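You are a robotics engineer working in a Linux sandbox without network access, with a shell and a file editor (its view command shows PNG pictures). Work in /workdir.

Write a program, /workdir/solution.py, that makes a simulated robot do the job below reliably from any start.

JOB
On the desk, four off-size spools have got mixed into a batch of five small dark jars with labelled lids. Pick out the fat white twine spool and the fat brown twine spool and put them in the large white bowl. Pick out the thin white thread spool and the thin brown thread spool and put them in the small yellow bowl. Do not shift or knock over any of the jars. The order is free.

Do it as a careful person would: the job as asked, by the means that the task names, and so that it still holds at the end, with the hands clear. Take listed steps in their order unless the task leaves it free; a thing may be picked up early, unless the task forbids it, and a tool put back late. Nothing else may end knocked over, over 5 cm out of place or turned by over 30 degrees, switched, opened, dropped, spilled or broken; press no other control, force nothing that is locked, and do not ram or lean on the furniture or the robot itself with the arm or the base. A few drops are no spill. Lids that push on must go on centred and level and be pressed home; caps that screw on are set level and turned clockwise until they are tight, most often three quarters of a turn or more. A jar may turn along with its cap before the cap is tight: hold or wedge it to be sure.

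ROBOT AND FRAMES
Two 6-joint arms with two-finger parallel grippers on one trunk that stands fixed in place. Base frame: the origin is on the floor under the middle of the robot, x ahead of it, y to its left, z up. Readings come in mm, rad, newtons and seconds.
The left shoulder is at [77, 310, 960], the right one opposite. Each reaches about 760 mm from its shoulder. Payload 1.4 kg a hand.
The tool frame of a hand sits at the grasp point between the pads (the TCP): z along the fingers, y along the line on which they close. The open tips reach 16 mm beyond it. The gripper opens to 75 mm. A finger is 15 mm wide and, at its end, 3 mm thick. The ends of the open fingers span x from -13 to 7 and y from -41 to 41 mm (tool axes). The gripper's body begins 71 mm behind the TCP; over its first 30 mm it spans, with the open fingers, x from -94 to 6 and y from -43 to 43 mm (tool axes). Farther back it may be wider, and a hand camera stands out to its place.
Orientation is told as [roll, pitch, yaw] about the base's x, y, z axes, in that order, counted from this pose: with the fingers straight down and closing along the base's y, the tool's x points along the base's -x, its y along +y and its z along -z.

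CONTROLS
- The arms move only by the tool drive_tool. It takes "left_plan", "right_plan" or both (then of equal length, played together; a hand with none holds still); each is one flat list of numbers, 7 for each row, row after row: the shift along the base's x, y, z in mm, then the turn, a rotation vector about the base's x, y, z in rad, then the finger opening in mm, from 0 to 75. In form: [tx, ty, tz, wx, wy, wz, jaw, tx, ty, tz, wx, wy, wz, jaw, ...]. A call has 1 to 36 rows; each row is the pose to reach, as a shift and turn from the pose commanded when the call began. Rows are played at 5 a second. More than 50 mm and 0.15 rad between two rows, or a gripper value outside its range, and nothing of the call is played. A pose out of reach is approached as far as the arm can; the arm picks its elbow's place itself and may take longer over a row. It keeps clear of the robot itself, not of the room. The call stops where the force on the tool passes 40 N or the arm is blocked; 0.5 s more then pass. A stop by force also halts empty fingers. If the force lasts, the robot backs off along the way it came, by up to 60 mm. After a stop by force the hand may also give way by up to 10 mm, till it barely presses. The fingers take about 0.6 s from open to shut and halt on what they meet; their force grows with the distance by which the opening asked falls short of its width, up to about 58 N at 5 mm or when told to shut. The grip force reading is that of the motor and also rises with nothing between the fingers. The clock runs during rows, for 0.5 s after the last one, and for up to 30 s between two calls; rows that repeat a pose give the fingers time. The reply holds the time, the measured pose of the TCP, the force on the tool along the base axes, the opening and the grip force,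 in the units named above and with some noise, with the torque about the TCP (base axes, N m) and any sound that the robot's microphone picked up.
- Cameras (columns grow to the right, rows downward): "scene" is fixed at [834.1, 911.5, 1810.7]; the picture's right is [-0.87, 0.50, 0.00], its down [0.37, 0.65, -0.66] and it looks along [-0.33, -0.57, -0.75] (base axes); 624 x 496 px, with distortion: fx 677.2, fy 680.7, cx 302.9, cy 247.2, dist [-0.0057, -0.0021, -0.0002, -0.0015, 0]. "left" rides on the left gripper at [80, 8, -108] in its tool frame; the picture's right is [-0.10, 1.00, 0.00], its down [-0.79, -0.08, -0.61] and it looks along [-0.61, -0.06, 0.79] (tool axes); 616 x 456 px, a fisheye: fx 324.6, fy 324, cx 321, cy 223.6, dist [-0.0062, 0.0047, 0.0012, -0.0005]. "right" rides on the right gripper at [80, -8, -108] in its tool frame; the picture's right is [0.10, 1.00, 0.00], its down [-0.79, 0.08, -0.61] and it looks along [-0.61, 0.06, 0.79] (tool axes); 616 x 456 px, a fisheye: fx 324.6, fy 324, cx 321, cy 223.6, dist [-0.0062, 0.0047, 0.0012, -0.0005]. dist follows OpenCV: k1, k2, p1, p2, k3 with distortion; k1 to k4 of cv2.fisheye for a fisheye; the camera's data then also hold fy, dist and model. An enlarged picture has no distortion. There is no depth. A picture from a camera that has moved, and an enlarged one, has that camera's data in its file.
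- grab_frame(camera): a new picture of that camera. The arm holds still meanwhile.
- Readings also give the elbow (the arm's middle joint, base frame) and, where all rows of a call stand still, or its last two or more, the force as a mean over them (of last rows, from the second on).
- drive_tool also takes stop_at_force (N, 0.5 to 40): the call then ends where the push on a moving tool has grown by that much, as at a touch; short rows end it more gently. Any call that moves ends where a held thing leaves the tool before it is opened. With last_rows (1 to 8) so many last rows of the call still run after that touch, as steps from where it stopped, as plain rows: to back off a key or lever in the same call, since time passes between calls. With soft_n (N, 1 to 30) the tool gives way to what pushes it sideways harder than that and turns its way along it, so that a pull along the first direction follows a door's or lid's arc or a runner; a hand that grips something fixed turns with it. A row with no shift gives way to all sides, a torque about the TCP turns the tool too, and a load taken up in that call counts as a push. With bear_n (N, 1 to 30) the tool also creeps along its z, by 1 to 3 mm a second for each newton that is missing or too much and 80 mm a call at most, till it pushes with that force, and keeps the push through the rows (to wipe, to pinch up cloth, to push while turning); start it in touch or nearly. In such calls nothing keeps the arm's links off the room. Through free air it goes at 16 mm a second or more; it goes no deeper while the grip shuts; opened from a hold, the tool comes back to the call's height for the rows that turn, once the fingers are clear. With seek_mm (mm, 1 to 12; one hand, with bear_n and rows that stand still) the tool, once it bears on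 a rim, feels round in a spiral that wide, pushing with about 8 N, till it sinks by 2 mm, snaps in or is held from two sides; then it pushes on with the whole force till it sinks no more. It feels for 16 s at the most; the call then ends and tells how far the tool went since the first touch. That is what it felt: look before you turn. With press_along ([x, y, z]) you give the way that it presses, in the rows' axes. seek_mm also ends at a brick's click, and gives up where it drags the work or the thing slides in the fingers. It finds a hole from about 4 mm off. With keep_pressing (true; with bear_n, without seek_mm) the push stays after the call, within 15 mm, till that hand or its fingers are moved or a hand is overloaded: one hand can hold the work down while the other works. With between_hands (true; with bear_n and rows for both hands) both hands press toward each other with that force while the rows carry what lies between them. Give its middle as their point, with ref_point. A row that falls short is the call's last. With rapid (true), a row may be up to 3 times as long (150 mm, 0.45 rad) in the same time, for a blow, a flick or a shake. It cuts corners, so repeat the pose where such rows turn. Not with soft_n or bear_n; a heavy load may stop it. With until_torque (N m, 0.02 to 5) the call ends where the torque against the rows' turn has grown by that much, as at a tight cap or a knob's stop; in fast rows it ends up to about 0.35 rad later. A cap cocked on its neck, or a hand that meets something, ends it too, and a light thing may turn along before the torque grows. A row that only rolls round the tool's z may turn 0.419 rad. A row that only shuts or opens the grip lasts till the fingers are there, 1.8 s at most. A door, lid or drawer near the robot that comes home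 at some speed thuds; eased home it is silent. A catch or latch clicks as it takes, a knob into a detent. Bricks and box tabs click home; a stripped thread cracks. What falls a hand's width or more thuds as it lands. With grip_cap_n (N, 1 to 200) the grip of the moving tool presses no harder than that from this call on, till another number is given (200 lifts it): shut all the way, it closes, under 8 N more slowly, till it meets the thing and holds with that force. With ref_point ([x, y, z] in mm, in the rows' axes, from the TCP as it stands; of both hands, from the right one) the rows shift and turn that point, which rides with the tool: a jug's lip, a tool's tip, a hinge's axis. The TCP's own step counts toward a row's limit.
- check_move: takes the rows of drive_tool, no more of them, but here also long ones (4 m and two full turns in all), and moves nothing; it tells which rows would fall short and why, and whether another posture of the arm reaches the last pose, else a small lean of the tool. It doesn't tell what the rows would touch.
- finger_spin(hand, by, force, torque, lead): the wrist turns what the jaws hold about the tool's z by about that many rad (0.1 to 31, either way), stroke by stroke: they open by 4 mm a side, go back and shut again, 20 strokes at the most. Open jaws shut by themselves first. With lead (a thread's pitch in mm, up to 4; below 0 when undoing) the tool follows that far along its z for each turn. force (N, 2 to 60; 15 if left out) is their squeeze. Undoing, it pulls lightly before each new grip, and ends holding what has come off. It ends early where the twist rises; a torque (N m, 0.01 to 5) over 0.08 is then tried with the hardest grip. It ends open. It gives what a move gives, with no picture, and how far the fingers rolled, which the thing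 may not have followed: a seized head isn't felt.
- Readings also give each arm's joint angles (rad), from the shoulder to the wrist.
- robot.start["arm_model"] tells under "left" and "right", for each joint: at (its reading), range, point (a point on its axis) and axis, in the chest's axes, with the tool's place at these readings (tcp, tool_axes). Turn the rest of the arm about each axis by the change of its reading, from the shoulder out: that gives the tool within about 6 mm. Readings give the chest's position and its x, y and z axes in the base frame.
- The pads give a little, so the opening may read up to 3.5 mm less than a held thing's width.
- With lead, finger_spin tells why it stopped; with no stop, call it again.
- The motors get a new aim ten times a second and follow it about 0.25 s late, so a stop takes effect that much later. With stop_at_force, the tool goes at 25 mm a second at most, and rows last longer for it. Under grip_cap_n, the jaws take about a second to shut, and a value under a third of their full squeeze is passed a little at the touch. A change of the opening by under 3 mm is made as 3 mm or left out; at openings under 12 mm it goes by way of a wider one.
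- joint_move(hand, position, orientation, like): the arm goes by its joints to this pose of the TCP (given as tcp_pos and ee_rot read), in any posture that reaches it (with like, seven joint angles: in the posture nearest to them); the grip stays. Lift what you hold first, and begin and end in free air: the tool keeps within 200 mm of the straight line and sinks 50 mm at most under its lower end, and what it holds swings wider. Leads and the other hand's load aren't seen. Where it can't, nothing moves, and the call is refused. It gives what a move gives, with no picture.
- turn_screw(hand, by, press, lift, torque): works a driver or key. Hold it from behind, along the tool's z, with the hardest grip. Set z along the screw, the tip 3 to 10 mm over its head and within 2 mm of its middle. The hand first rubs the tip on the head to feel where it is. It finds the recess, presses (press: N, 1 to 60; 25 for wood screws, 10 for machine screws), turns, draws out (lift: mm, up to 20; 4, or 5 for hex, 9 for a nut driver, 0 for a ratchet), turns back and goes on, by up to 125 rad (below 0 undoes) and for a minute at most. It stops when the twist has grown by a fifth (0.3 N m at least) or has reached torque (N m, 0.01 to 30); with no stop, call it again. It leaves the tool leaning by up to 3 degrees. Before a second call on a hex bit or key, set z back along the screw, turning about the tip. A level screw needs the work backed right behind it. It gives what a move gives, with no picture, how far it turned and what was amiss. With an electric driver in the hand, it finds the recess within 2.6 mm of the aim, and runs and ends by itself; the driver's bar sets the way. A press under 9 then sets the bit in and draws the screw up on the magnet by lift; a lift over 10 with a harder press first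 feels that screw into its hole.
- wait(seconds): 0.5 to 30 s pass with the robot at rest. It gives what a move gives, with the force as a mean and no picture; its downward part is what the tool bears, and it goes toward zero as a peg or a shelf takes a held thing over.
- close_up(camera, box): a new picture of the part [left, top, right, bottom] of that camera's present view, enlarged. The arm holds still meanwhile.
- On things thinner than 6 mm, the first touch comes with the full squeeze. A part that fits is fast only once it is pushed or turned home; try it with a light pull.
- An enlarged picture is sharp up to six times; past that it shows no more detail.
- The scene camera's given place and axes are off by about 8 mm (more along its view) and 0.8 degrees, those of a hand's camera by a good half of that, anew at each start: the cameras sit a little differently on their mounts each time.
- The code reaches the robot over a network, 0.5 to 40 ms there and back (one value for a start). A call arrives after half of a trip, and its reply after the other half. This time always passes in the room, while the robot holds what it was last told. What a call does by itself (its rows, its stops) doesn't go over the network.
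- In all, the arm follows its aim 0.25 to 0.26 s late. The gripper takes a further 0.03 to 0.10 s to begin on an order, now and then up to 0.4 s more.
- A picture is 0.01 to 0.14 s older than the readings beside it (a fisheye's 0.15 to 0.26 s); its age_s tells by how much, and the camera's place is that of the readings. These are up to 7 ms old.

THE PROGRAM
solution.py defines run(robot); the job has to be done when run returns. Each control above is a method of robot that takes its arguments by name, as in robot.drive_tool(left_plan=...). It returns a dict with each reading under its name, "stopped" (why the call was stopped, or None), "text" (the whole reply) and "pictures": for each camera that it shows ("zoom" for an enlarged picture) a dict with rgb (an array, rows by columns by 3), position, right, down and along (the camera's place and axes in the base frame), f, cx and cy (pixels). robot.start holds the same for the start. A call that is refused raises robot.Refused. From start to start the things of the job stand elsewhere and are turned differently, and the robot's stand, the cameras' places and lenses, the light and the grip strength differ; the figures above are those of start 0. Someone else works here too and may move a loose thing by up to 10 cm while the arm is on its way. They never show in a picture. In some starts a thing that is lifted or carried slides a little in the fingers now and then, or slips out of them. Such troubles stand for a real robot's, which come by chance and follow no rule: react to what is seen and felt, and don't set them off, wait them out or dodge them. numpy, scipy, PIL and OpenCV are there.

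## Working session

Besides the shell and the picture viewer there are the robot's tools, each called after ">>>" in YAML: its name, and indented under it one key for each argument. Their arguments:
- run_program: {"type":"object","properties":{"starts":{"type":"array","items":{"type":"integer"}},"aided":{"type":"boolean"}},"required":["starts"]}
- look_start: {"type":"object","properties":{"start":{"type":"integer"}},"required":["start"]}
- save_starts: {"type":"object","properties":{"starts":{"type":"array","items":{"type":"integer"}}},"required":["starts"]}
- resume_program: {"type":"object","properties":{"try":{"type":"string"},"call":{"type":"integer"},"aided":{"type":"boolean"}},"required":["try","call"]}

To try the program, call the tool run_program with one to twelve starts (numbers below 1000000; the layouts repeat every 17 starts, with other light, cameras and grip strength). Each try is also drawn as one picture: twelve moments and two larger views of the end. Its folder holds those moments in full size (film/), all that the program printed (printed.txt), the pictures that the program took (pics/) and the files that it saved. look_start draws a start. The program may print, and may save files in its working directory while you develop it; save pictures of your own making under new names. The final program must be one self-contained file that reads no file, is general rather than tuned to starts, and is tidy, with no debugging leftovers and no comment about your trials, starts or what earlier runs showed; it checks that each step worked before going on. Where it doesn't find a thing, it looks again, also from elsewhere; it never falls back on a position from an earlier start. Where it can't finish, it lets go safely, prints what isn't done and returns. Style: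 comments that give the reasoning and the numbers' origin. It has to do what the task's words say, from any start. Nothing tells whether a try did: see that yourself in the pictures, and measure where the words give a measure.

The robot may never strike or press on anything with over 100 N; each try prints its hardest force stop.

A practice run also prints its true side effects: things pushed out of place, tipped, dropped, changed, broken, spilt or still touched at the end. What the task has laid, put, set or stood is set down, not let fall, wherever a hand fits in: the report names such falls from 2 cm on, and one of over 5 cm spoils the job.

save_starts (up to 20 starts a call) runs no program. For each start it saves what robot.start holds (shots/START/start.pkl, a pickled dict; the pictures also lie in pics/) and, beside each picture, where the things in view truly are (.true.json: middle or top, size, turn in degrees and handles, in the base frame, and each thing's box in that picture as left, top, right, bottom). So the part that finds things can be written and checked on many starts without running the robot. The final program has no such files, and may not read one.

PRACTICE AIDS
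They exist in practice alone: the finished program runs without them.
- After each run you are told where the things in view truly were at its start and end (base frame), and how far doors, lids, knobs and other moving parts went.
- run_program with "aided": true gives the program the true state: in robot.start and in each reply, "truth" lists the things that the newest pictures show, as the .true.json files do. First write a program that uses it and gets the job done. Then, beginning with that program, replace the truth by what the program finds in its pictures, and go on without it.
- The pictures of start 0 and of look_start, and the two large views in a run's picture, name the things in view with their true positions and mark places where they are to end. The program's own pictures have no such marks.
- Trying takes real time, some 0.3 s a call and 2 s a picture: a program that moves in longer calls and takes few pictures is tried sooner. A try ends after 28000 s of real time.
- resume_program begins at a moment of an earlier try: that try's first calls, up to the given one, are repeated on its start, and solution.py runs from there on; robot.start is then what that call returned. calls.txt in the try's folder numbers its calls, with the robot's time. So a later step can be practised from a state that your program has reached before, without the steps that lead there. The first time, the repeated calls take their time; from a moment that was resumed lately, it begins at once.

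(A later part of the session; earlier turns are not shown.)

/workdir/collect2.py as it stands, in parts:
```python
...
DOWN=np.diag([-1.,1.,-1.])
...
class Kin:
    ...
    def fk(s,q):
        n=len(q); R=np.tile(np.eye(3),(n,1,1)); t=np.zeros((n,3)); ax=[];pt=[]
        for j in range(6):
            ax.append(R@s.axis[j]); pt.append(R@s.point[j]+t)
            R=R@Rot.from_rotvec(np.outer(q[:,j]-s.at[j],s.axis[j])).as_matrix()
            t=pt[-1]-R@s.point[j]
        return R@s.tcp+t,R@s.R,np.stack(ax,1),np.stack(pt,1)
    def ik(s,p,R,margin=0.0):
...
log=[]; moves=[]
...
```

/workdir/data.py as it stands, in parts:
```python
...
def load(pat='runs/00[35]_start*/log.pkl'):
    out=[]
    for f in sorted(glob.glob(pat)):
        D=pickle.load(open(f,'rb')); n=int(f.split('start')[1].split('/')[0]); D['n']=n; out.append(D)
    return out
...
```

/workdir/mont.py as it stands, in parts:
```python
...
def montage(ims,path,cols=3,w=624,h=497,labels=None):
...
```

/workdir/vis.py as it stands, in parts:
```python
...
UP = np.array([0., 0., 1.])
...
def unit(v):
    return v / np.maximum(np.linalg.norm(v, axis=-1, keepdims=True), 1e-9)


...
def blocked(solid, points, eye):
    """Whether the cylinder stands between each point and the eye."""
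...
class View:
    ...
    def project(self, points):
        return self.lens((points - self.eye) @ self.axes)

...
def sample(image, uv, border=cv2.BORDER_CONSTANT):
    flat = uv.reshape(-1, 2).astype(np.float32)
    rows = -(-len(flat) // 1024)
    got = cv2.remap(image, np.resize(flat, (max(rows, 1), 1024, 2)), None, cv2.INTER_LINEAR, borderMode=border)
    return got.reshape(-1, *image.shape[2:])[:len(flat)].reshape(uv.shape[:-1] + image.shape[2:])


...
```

View /workdir/tmp/a.png

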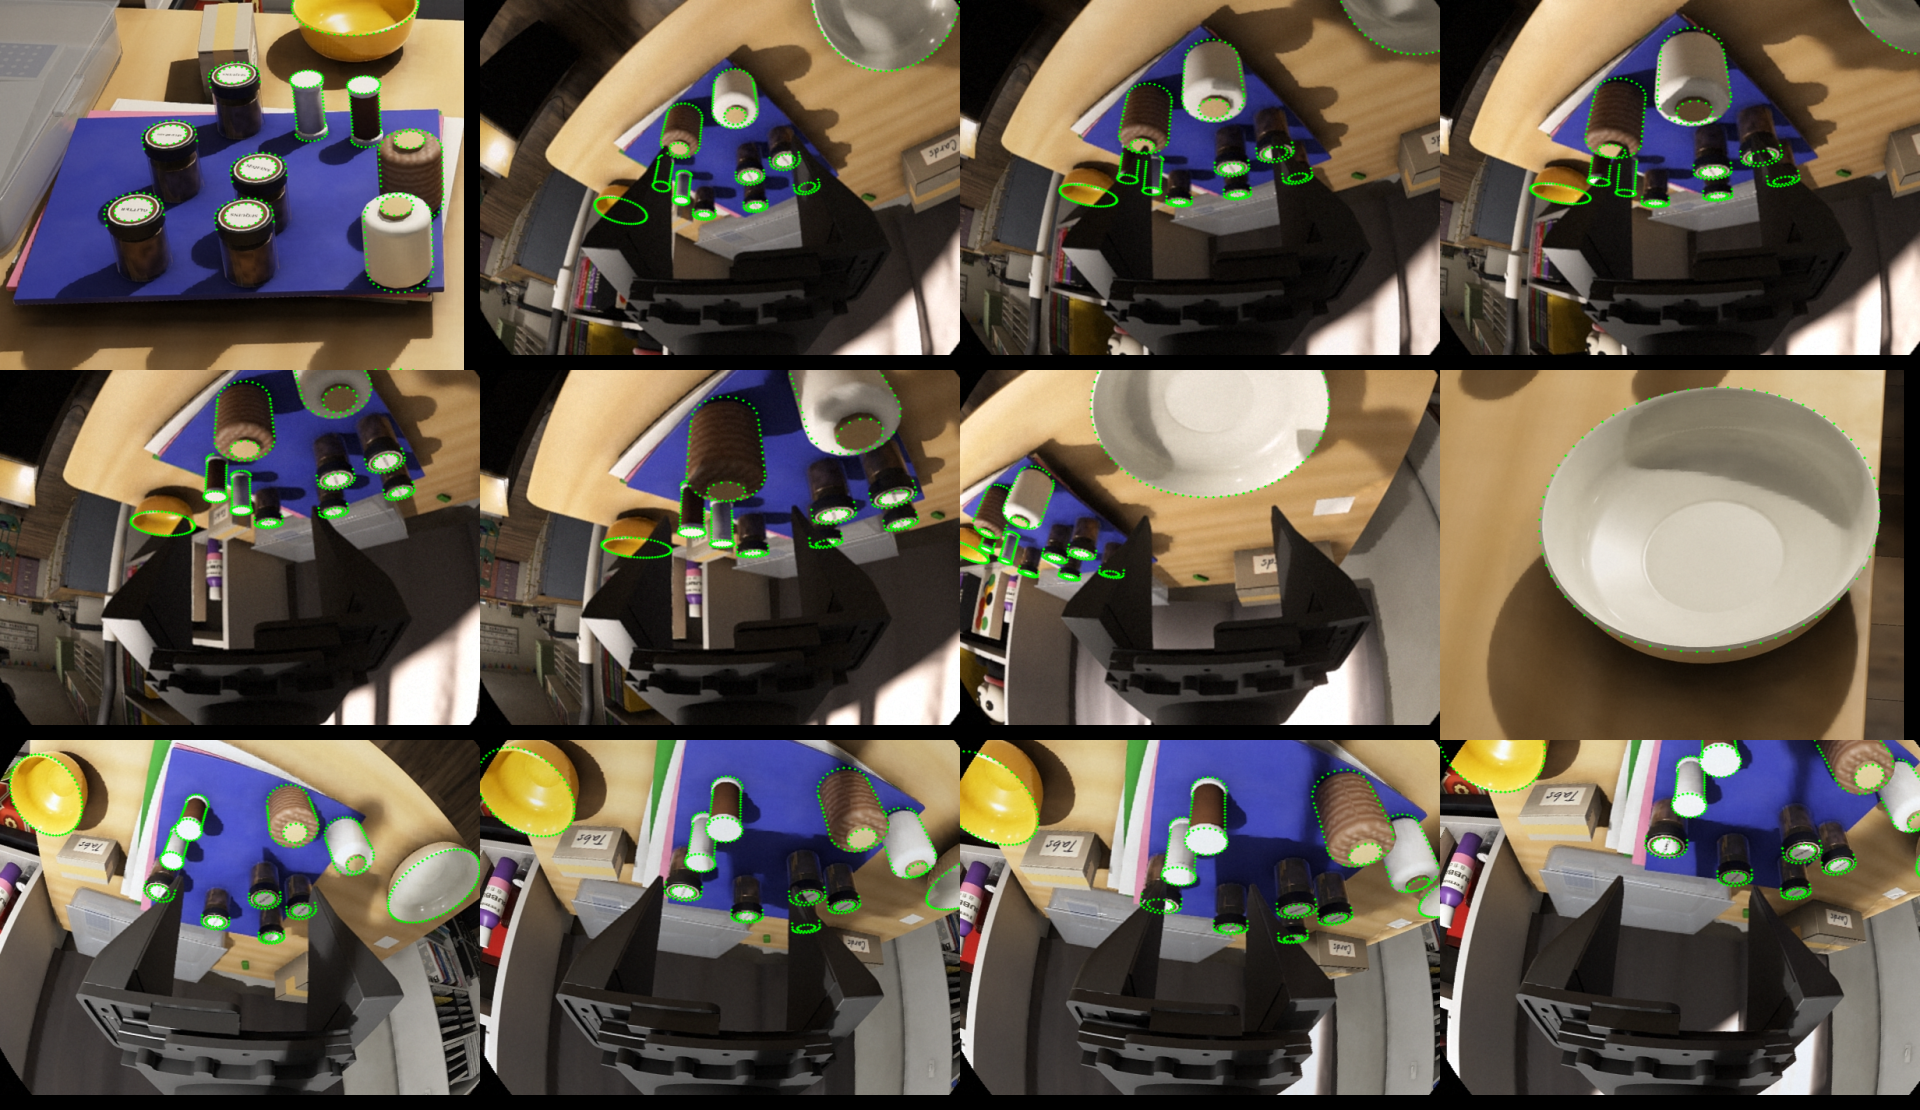

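```bash
cd /workdir; cat > t2.py <<'EOF'
from data import *; from mont import *; from kin import *
from collections import defaultdict
np.set_printoptions(precision=1,suppress=True,linewidth=200)
res=pickle.load(open('tmp/fits.pkl','rb'))
G=defaultdict(list); C=defaultdict(list)
for n,l in res:
    v=View(l['pic']); v.eye,v.axes=l['fit']; TT=l['TT']
    place,shift,weight,owner,pol,g,out=l['dbg']
    uv=v.project(place)
    for i in range(len(place)):
        t=TT[owner[i]]; d=place[i]-t.foot; r=np.hypot(*d[:2]); h=d[2]
        k=np.argmin(np.hypot(t.shape.profile[:,0]-r,t.shape.profile[:,1]-h))
        on=np.hypot(*(t.shape.profile[k]-[r,h]))<.4
        key=(l['cam']=='scene',t.kind,tuple(map(float,t.shape.profile[k])) if on else (0.,-1.))
        if weight[i]>.4: G[key].append((shift[i],g[i]@out[i],g[i][2]))
    patches={'jar':[(8,51),(20.2,45),(19,20)],'thread':[(6,52),(12,25)],'twine':[(5,62),(17,58),(24,28)],'bowl':[(20,6)]}
    for t in TT:
        for k,pp in patches.items():
            if k in t.kind:
                e1=unit((v.eye-t.foot)*[1,1,0]); e2=np.cross(UP,e1)
                for r,h in pp:
                    ph=np.linspace(-.8,.8,7) if h<50 and k!='bowl' else np.linspace(0,6.28,9)
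                    P=t.foot+h*UP+r*(np.cos(ph)[:,None]*e1+np.sin(ph)[:,None]*e2)
                    u=v.project(P)
                    if any(blocked(o.solid,P,v.eye).any() for o in TT if o is not t and 'bowl' not in o.kind): continue
                    if (u<5).any() or (u[:,0]>610).any() or (u[:,1]>(490 if l['cam']=='scene' else 185)).any(): continue
                    C[(t.kind,r,h)].append(np.median(sample(v.lab,u),0))
for key in sorted(G):
    a=np.array(G[key]); w=np.ones(len(a))
    for _ in range(10):
        x=np.linalg.solve((a[:,1:]*w[:,None]).T@a[:,1:]+3*np.eye(2),(a[:,1:]*w[:,None]).T@a[:,0]); e=a[:,0]-a[:,1:]@x; w=1/(1+(e/.7)**2)
    print('scene' if key[0] else 'hand ',key[1:],len(a),'dr %.2f dh %.2f mad %.2f'%(*x,np.median(abs(e))))
for key in sorted(C):
    a=np.array(C[key]); print(key,len(a),*[(c,np.percentile(a[:,i],[1,5,50,95,99]).round().astype(int).tolist()) for i,c in enumerate('Lab')])
EOF
python3 t2.py
```

```text
hand  ('brown thread', (0.0, -1.0)) 2129 dr -0.08 dh -0.00 mad 0.26
hand  ('brown thread', (13.4, 0.0)) 950 dr -0.08 dh 0.75 mad 0.31
hand  ('brown thread', (13.4, 52.0)) 1801 dr 0.13 dh -0.24 mad 0.26
hand  ('brown twine', (0.0, -1.0)) 1788 dr 0.77 dh 0.00 mad 0.36
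hand  ('brown twine', (11.2, 62.0)) 1179 dr 0.31 dh -0.24 mad 0.35
hand  ('brown twine', (20.0, 58.0)) 738 dr 1.37 dh -0.51 mad 0.33
hand  ('brown twine', (21.0, 0.0)) 81 dr 0.31 dh -0.53 mad 0.72
hand  ('brown twine', (23.8, 3.0)) 629 dr -0.57 dh 1.17 mad 0.67
hand  ('brown twine', (23.8, 53.0)) 456 dr 0.36 dh 0.94 mad 0.33
hand  ('jar', (0.0, -1.0)) 1673 dr 0.23 dh 0.00 mad 0.25
hand  ('jar', (13.2, 51.0)) 6310 dr 0.11 dh -0.05 mad 0.25
hand  ('jar', (20.2, 51.0)) 3594 dr 0.35 dh 0.20 mad 0.43
hand  ('white bowl', (94.0, 52.0)) 3131 dr 0.23 dh -0.43 mad 0.34
hand  ('white thread', (0.0, -1.0)) 2097 dr 0.22 dh -0.00 mad 0.26
hand  ('white thread', (13.4, 0.0)) 889 dr -0.19 dh 0.47 mad 0.28
hand  ('white thread', (13.4, 52.0)) 1773 dr 0.24 dh -0.47 mad 0.28
hand  ('white twine', (0.0, -1.0)) 1318 dr 0.73 dh 0.00 mad 0.44
hand  ('white twine', (11.2, 62.0)) 1136 dr 0.13 dh -0.11 mad 0.45
hand  ('white twine', (20.0, 58.0)) 617 dr 1.44 dh -0.18 mad 0.35
hand  ('white twine', (21.0, 0.0)) 120 dr 0.48 dh -0.48 mad 0.81
hand  ('white twine', (23.8, 3.0)) 530 dr -0.52 dh 1.13 mad 0.75
hand  ('white twine', (23.8, 53.0)) 409 dr 0.46 dh 1.20 mad 0.45
hand  ('yellow bowl', (59.5, 51.0)) 4375 dr 0.27 dh -0.27 mad 0.40
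scene ('brown thread', (0.0, -1.0)) 350 dr -0.03 dh 0.00 mad 0.22
scene ('brown thread', (13.4, 0.0)) 71 dr -0.31 dh 0.70 mad 0.31
scene ('brown thread', (13.4, 52.0)) 357 dr -0.19 dh -0.02 mad 0.26
scene ('brown twine', (0.0, -1.0)) 201 dr 0.74 dh -0.00 mad 0.27
scene ('brown twine', (11.2, 62.0)) 174 dr 0.19 dh -0.24 mad 0.33
scene ('brown twine', (20.0, 58.0)) 67 dr 0.75 dh 0.25 mad 0.23
scene ('brown twine', (21.0, 0.0)) 1 dr 0.10 dh -0.10 mad 1.53
scene ('brown twine', (23.8, 3.0)) 48 dr -0.30 dh -0.20 mad 0.91
scene ('brown twine', (23.8, 53.0)) 95 dr 0.49 dh 0.54 mad 0.33
scene ('jar', (0.0, -1.0)) 208 dr 0.40 dh -0.00 mad 0.41
scene ('jar', (13.2, 51.0)) 880 dr 0.34 dh 0.08 mad 0.16
scene ('jar', (20.2, 51.0)) 617 dr 0.27 dh -0.30 mad 0.29
scene ('white bowl', (94.0, 52.0)) 784 dr 0.02 dh 0.01 mad 0.22
scene ('white thread', (0.0, -1.0)) 413 dr 0.01 dh 0.00 mad 0.27
scene ('white thread', (13.4, 0.0)) 83 dr -0.39 dh 0.54 mad 0.24
scene ('white thread', (13.4, 52.0)) 403 dr -0.27 dh -0.09 mad 0.26
scene ('white twine', (0.0, -1.0)) 182 dr 0.58 dh 0.00 mad 0.65
scene ('white twine', (11.2, 62.0)) 146 dr 0.07 dh -0.80 mad 0.62
scene ('white twine', (20.0, 58.0)) 53 dr 0.51 dh 0.42 mad 0.39
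scene ('white twine', (21.0, 0.0)) 8 dr 0.30 dh -0.37 mad 0.64
scene ('white twine', (23.8, 3.0)) 120 dr -0.18 dh 0.33 mad 0.81
scene ('white twine', (23.8, 53.0)) 83 dr 0.19 dh 0.24 mad 0.49
scene ('yellow bowl', (59.5, 51.0)) 917 dr 0.21 dh -0.13 mad 0.28
('brown thread', 6, 52) 70 ('L', [48, 56, 97, 100, 100]) ('a', [-3, -2, 0, 2, 2]) ('b', [-4, -2, 1, 6, 6])
('brown thread', 12, 25) 75 ('L', [4, 4, 10, 35, 38]) ('a', [3, 3, 8, 16, 17]) ('b', [2, 3, 9, 23, 25])
('brown twine', 5, 62) 59 ('L', [26, 29, 82, 94, 99]) ('a', [-7, -5, 1, 6, 8]) ('b', [15, 18, 27, 32, 33])
('brown twine', 17, 58) 52 ('L', [11, 13, 56, 70, 74]) ('a', [4, 5, 9, 12, 13]) ('b', [7, 8, 20, 24, 25])
('brown twine', 24, 28) 95 ('L', [8, 9, 17, 47, 52]) ('a', [4, 5, 8, 13, 15]) ('b', [2, 3, 9, 20, 22])
('jar', 8, 51) 149 ('L', [36, 48, 91, 100, 100]) ('a', [-3, -2, 0, 2, 4]) ('b', [0, 0, 4, 8, 8])
('jar', 19, 20) 192 ('L', [6, 8, 14, 26, 33]) ('a', [3, 3, 6, 8, 10]) ('b', [-13, -6, 0, 8, 9])
('jar', 20.2, 45) 179 ('L', [1, 2, 5, 11, 14]) ('a', [0, 1, 2, 3, 3]) ('b', [-6, -6, -2, 2, 4])
('white bowl', 20, 6) 30 ('L', [20, 33, 84, 95, 99]) ('a', [-3, -2, -1, 3, 4]) ('b', [1, 4, 8, 11, 11])
('white thread', 6, 52) 58 ('L', [39, 62, 97, 100, 100]) ('a', [-2, -2, 0, 2, 2]) ('b', [-2, -1, 1, 5, 6])
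('white thread', 12, 25) 73 ('L', [22, 26, 71, 91, 95]) ('a', [-2, -1, 2, 7, 7]) ('b', [-14, -12, -1, 5, 7])
('white twine', 5, 62) 66 ('L', [27, 30, 71, 87, 96]) ('a', [-7, -1, 3, 8, 9]) ('b', [17, 18, 28, 33, 36])
('white twine', 17, 58) 60 ('L', [43, 46, 87, 100, 100]) ('a', [-2, -2, 0, 4, 4]) ('b', [0, 1, 5, 9, 9])
('white twine', 24, 28) 72 ('L', [37, 39, 53, 85, 90]) ('a', [-1, 0, 3, 7, 9]) ('b', [-1, 0, 13, 19, 22])
('yellow bowl', 20, 6) 53 ('L', [23, 33, 76, 93, 97]) ('a', [-17, -12, 2, 18, 20]) ('b', [31, 37, 63, 75, 76])
```

```bash
cd /workdir; cat > t3.py <<'EOF'
from data import *; from kin import *
np.set_printoptions(precision=1,suppress=True,linewidth=200)
for D in load('runs/005_start[04]/log.pkl'):
  for side in('right',):
    k=Kin(D['start'],side); s=D['start']
    P=np.array(s[side+'_tcp_pos']); R=Rot.from_euler('xyz',s[side+'_ee_rot']).as_matrix()@DOWN
    q0=k.at
    for m in D['moves']:
        if m['side']!=side: continue
        P=P+m['d']; R=Rot.from_rotvec(m['w']).as_matrix()@R
        r=m['r']; q=np.delete(r[side+'_joint angles'],2)
        qc,e=k.ik(P[None],R[None]); f=k.fk(q[None])
        print(side,'cmd',P,'meas-cmd',np.array(r[side+'_tcp_pos'])-P,'fkerr',f[0][0]-r[side+'_tcp_pos'],'dq',np.round(1000*(qc[0]-q0)).astype(int),'lag',np.round(1000*(q-qc[0])).astype(int),'e %.0f'%e[0],np.array(r[side+'_force']))
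        q0=qc[0]
EOF
python3 t3.py
```

```text
right cmd [ 230. -480. 1010.] meas-cmd [-2.8  2.4 -1.2] fkerr [-0.1 -0.  -0.1] dq [-1482   -16   113   -77     5  -679] lag [  6 -16  22  -8  12   5] e 0 [-3.9  5.2 -4.7]
right cmd [483.3 -92.5 961.2] meas-cmd [ 0.1 -2.4  3.4] fkerr [ 0.1 -0.4 -0.2] dq [1263  708 -833 -134  -15    2] lag [ -6 -26  34 -22  -3   0] e 0 [-9.9 -4.6 -3.4]
right cmd [501.8  -0.7 916.5] meas-cmd [ 0.7 -1.6  6.2] fkerr [-0.5  0.1  0.3] dq [ 146    7  210 -443   20   10] lag [ -5 -15   4   2  -9  -2] e 0 [-3.4 -3.1 -0.2]
right cmd [517.6   9.2 871.8] meas-cmd [-1.7 -1.1  5.7] fkerr [-0.1 -0.1  0.2] dq [  0 107 -14 -96   4   1] lag [ -2 -20  14   2  -7  -1] e 0 [-10.8  -9.1  -1.4]
right cmd [502.9  -2.  924. ] meas-cmd [ 0.3  0.3 -9.2] fkerr [-0.2 -0.4 -0.6] dq [  -3 -117    3  108   -2    0] lag [ -1  12  15 -17  -5  -3] e 0 [-5.3 -4.2 -2.5]
right cmd [ 574.5 -114.9  929.1] meas-cmd [-2.4 -0.5 -3.6] fkerr [-0.1  0.1 -0.2] dq [-247  -24   46  -98   -1    1] lag [ 2  1 10  2  3  0] e 0 [-9.5 -2.8 -3. ]
right cmd [ 594.9 -108.2  881.3] meas-cmd [-2.9 -0.   3. ] fkerr [ 0.3 -0.6 -0.6] dq [ -3 127 -35 -89  -8  -1] lag [  3 -20  28 -11   9   1] e 0 [-12.2  -3.9  -2.1]
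right cmd [ 576.9 -115.2  926.9] meas-cmd [ -2.5   0.2 -12.6] fkerr [-0.1  0.3  0.5] dq [ -3 -93 -21 129  -8  -1] lag [  5   9  25 -16   9   0] e 0 [-6.6 -2.6 -3.9]
right cmd [ 551.6 -277.1  911.4] meas-cmd [-0.2  0.2 -3.6] fkerr [-0.2 -0.7 -0.1] dq [-296 -165  309  -47    3    0] lag [ 1  8 -1  1  5 -1] e 0 [9.  1.3 2.2]
right cmd [ 449.4 -281.5  963.9] meas-cmd [ 3.1 -0.3 -0.3] fkerr [ 0.1 -0.5  0. ] dq [   1 -420  386   44    2    0] lag [ -1  11 -12   0   5   1] e 0 [7.5 0.9 1.4]
right cmd [ 226.9 -479.9 1010.4] meas-cmd [ 0.7  1.  -1.7] fkerr [-0.1 -0.2 -0.7] dq [-867 -137  -45  627    1  -22] lag [  2  -7  16 -14  -2   6] e 0 [-3.8  5.6 -3. ]
right cmd [ 230. -480. 1010.] meas-cmd [-0.3 -0.4  0.2] fkerr [ 0.1 -0.1 -0.1] dq [-1281   -66    48    30     8  -477] lag [-1 -2  1 -3  0 -4] e 0 [-3.2  3.5 -3.5]
right cmd [ 487.7 -104.   959.8] meas-cmd [-0.8 -2.7  0.7] fkerr [-0.1 -0.1 -0.1] dq [1241  701 -816 -143    0   16] lag [ -5 -28  48 -29   0   5] e 0 [-9.7 -4.8 -3.5]
right cmd [ 539.9 -107.   918.6] meas-cmd [ 0.3  1.3 -7.8] fkerr [-0.3  0.2 -0.2] dq [ -46  -60  307 -464    2   -9] lag [  3  24 -13   6   2   3] e 0 [1.8 1.3 0.1]
right cmd [ 557.8 -103.4  885.8] meas-cmd [1.1 2.1 6.2] fkerr [-0.   0.2 -0.1] dq [  -8   66   26 -122   -4    3] lag [  5  -2 -18  13   4   1] e 0 [-3.5 -0.9  1. ]
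right cmd [ 538.4 -111.4  923.8] meas-cmd [ 1.6  1.8 -7. ] fkerr [-0.3 -0.1 -0.2] dq [ -1 -87  -9 121  -1   3] lag [ 3 18 -4 -7  2 -2] e 0 [-1.8 -1.6 -1.8]
right cmd [ 612.3 -131.4  926.8] meas-cmd [-2.6  1.1  1.5] fkerr [-0.2 -0.6 -0.5] dq [ -78   72  -49 -244    3    3] lag [ 2 -7  5  8 -1 -6] e 0 [-11.6  -3.4  -2. ]
right cmd [ 635.5 -125.   876.1] meas-cmd [-0.3  0.1  2.9] fkerr [-0.4 -0.1 -0.3] dq [ -1 150 -68 -80   1   4] lag [  0  -1 -10  15  -2  -8] e 0 [-4.6 -1.7  0.6]
right cmd [ 614.2 -130.   927.1] meas-cmd [ 2.6  1.3 -4.1] fkerr [-0.5  0.5 -0.9] dq [   3 -135   38   98    3    3] lag [  2  19 -16   1   0  -6] e 0 [8.1 2.5 0.3]
right cmd [ 549.3 -282.3  904.2] meas-cmd [ 2.1  2.8 -5.8] fkerr [0.2 0.5 0.2] dq [-262 -149  248  160   -3   -5] lag [  6  21 -14   1   0   2] e 0 [-0.7  0.7 -0.5]
right cmd [ 449.9 -286.7  965.8] meas-cmd [ 2.2  2.5 -2.3] fkerr [-0.2 -0.3 -0. ] dq [  -2 -428  367   55   -1   -9] lag [  6  14 -10   1   3   6] e 0 [7.9 0.7 1.4]
right cmd [ 227.8 -482.6 1012.4] meas-cmd [-0.7  0.1 -0.9] fkerr [-0.  -0.2 -0.3] dq [-857 -133  -51  622    2  -19] lag [-1 -4  8 -7  2 -3] e 0 [-3.4  5.3 -5.2]
```

```bash
cd /workdir
sed -i 's/^for key in sorted(G):/for key in []:/; s/a=np.array(C\[key\]); print(key,len(a),.*/a=np.array(C[key]); a[:,1:]*=100\/(a[:,:1]+16); print(key,len(a),*[(c,np.percentile(a[:,i],[0,5,50,95,100]).round().astype(int).tolist()) for i,c in enumerate("Lab")])/' t2.py; python3 t2.py; python3 -c "
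from data import *; from mont import *
ims=[]
for D in load('runs/005*/log.pkl'):
    ims.append(D['log'][0]['pic']['rgb'])
    v=View(D['log'][0]['pic']); w=np.array(D['start']['truth'][0]['centre'])
    f=lambda p:(lambda a:np.round([a[0],100*a[1]/(a[0]+16),100*a[2]/(a[0]+16)]))(sample(v.lab,v.project(np.array([p])))[0])
    print(D['n'],'folder',f(w+[240,-60,-31]),f(w+[50,-40,-31]),'desk',f(w+[-50,-100,-62]),f(w+[200,100,-62]))
montage(ims,'tmp/a.png',4,420,340)
"
```

```text
('brown thread', 6, 52) 70 ('L', [47, 56, 97, 100, 100]) ('a', [-3, -2, 0, 1, 4]) ('b', [-4, -2, 1, 6, 8])
('brown thread', 12, 25) 75 ('L', [3, 4, 10, 35, 39]) ('a', [16, 17, 26, 32, 34]) ('b', [10, 13, 35, 46, 50])
('brown twine', 5, 62) 59 ('L', [24, 29, 82, 94, 99]) ('a', [-8, -4, 1, 11, 13]) ('b', [17, 21, 30, 40, 41])
('brown twine', 17, 58) 52 ('L', [10, 13, 56, 70, 76]) ('a', [6, 7, 13, 19, 21]) ('b', [17, 19, 28, 33, 36])
('brown twine', 24, 28) 95 ('L', [7, 9, 17, 47, 57]) ('a', [15, 16, 22, 27, 36]) ('b', [5, 13, 28, 37, 39])
('jar', 8, 51) 149 ('L', [30, 48, 91, 100, 100]) ('a', [-3, -2, 0, 3, 5]) ('b', [0, 0, 4, 10, 12])
('jar', 19, 20) 192 ('L', [6, 8, 14, 26, 44]) ('a', [8, 11, 18, 26, 39]) ('b', [-66, -21, 1, 24, 33])
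('jar', 20.2, 45) 179 ('L', [1, 2, 5, 11, 15]) ('a', [1, 4, 7, 12, 15]) ('b', [-33, -26, -8, 10, 20])
('white bowl', 20, 6) 30 ('L', [19, 33, 84, 95, 100]) ('a', [-3, -2, -1, 5, 9]) ('b', [0, 4, 9, 20, 30])
('white thread', 6, 52) 58 ('L', [33, 62, 97, 100, 100]) ('a', [-2, -1, 0, 2, 3]) ('b', [-3, -1, 0, 8, 10])
('white thread', 12, 25) 73 ('L', [20, 26, 71, 91, 96]) ('a', [-2, -1, 3, 14, 16]) ('b', [-27, -23, -1, 10, 20])
('white twine', 5, 62) 66 ('L', [24, 30, 71, 87, 96]) ('a', [-6, -1, 4, 12, 17]) ('b', [28, 28, 34, 40, 43])
('white twine', 17, 58) 60 ('L', [42, 46, 87, 100, 100]) ('a', [-3, -2, 0, 4, 6]) ('b', [0, 1, 5, 11, 15])
('white twine', 24, 28) 72 ('L', [37, 39, 53, 85, 92]) ('a', [-1, 0, 5, 10, 12]) ('b', [-1, 0, 21, 28, 30])
('yellow bowl', 20, 6) 53 ('L', [20, 33, 76, 93, 97]) ('a', [-15, -11, 2, 32, 34]) ('b', [50, 55, 74, 79, 81])
0 folder [ 40.  43. -89.] [ 79.   7. -21.] desk [94. -2. 14.] [82.  1. 27.]
11 folder [ 29.  53. -99.] [ 33.  46. -90.] desk [76.  4. 28.] [66.  9. 38.]
13 folder [  34.   55. -104.] [ 14.  39. -76.] desk [85.  2. 26.] [72.  7. 34.]
14 folder [  33.   55. -106.] [ 10.  42. -86.] desk [81. -1. 29.] [25.  8. 29.]
16 folder [ 33.  26. -58.] [  6.  29. -69.] desk [91. -2. 20.] [76.  3. 30.]
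3 folder [62.  4.  9.] [ 37.  48. -94.] desk [84.  2. 27.] [72.  8. 38.]
4 folder [ 13.  47. -92.] [ 67.  15. -38.] desk [95.  0. 11.] [77.  4. 32.]
9 folder [ 50.  32. -66.] [ 44.  32. -67.] desk [67.  4. 29.] [81.  4. 32.]
```

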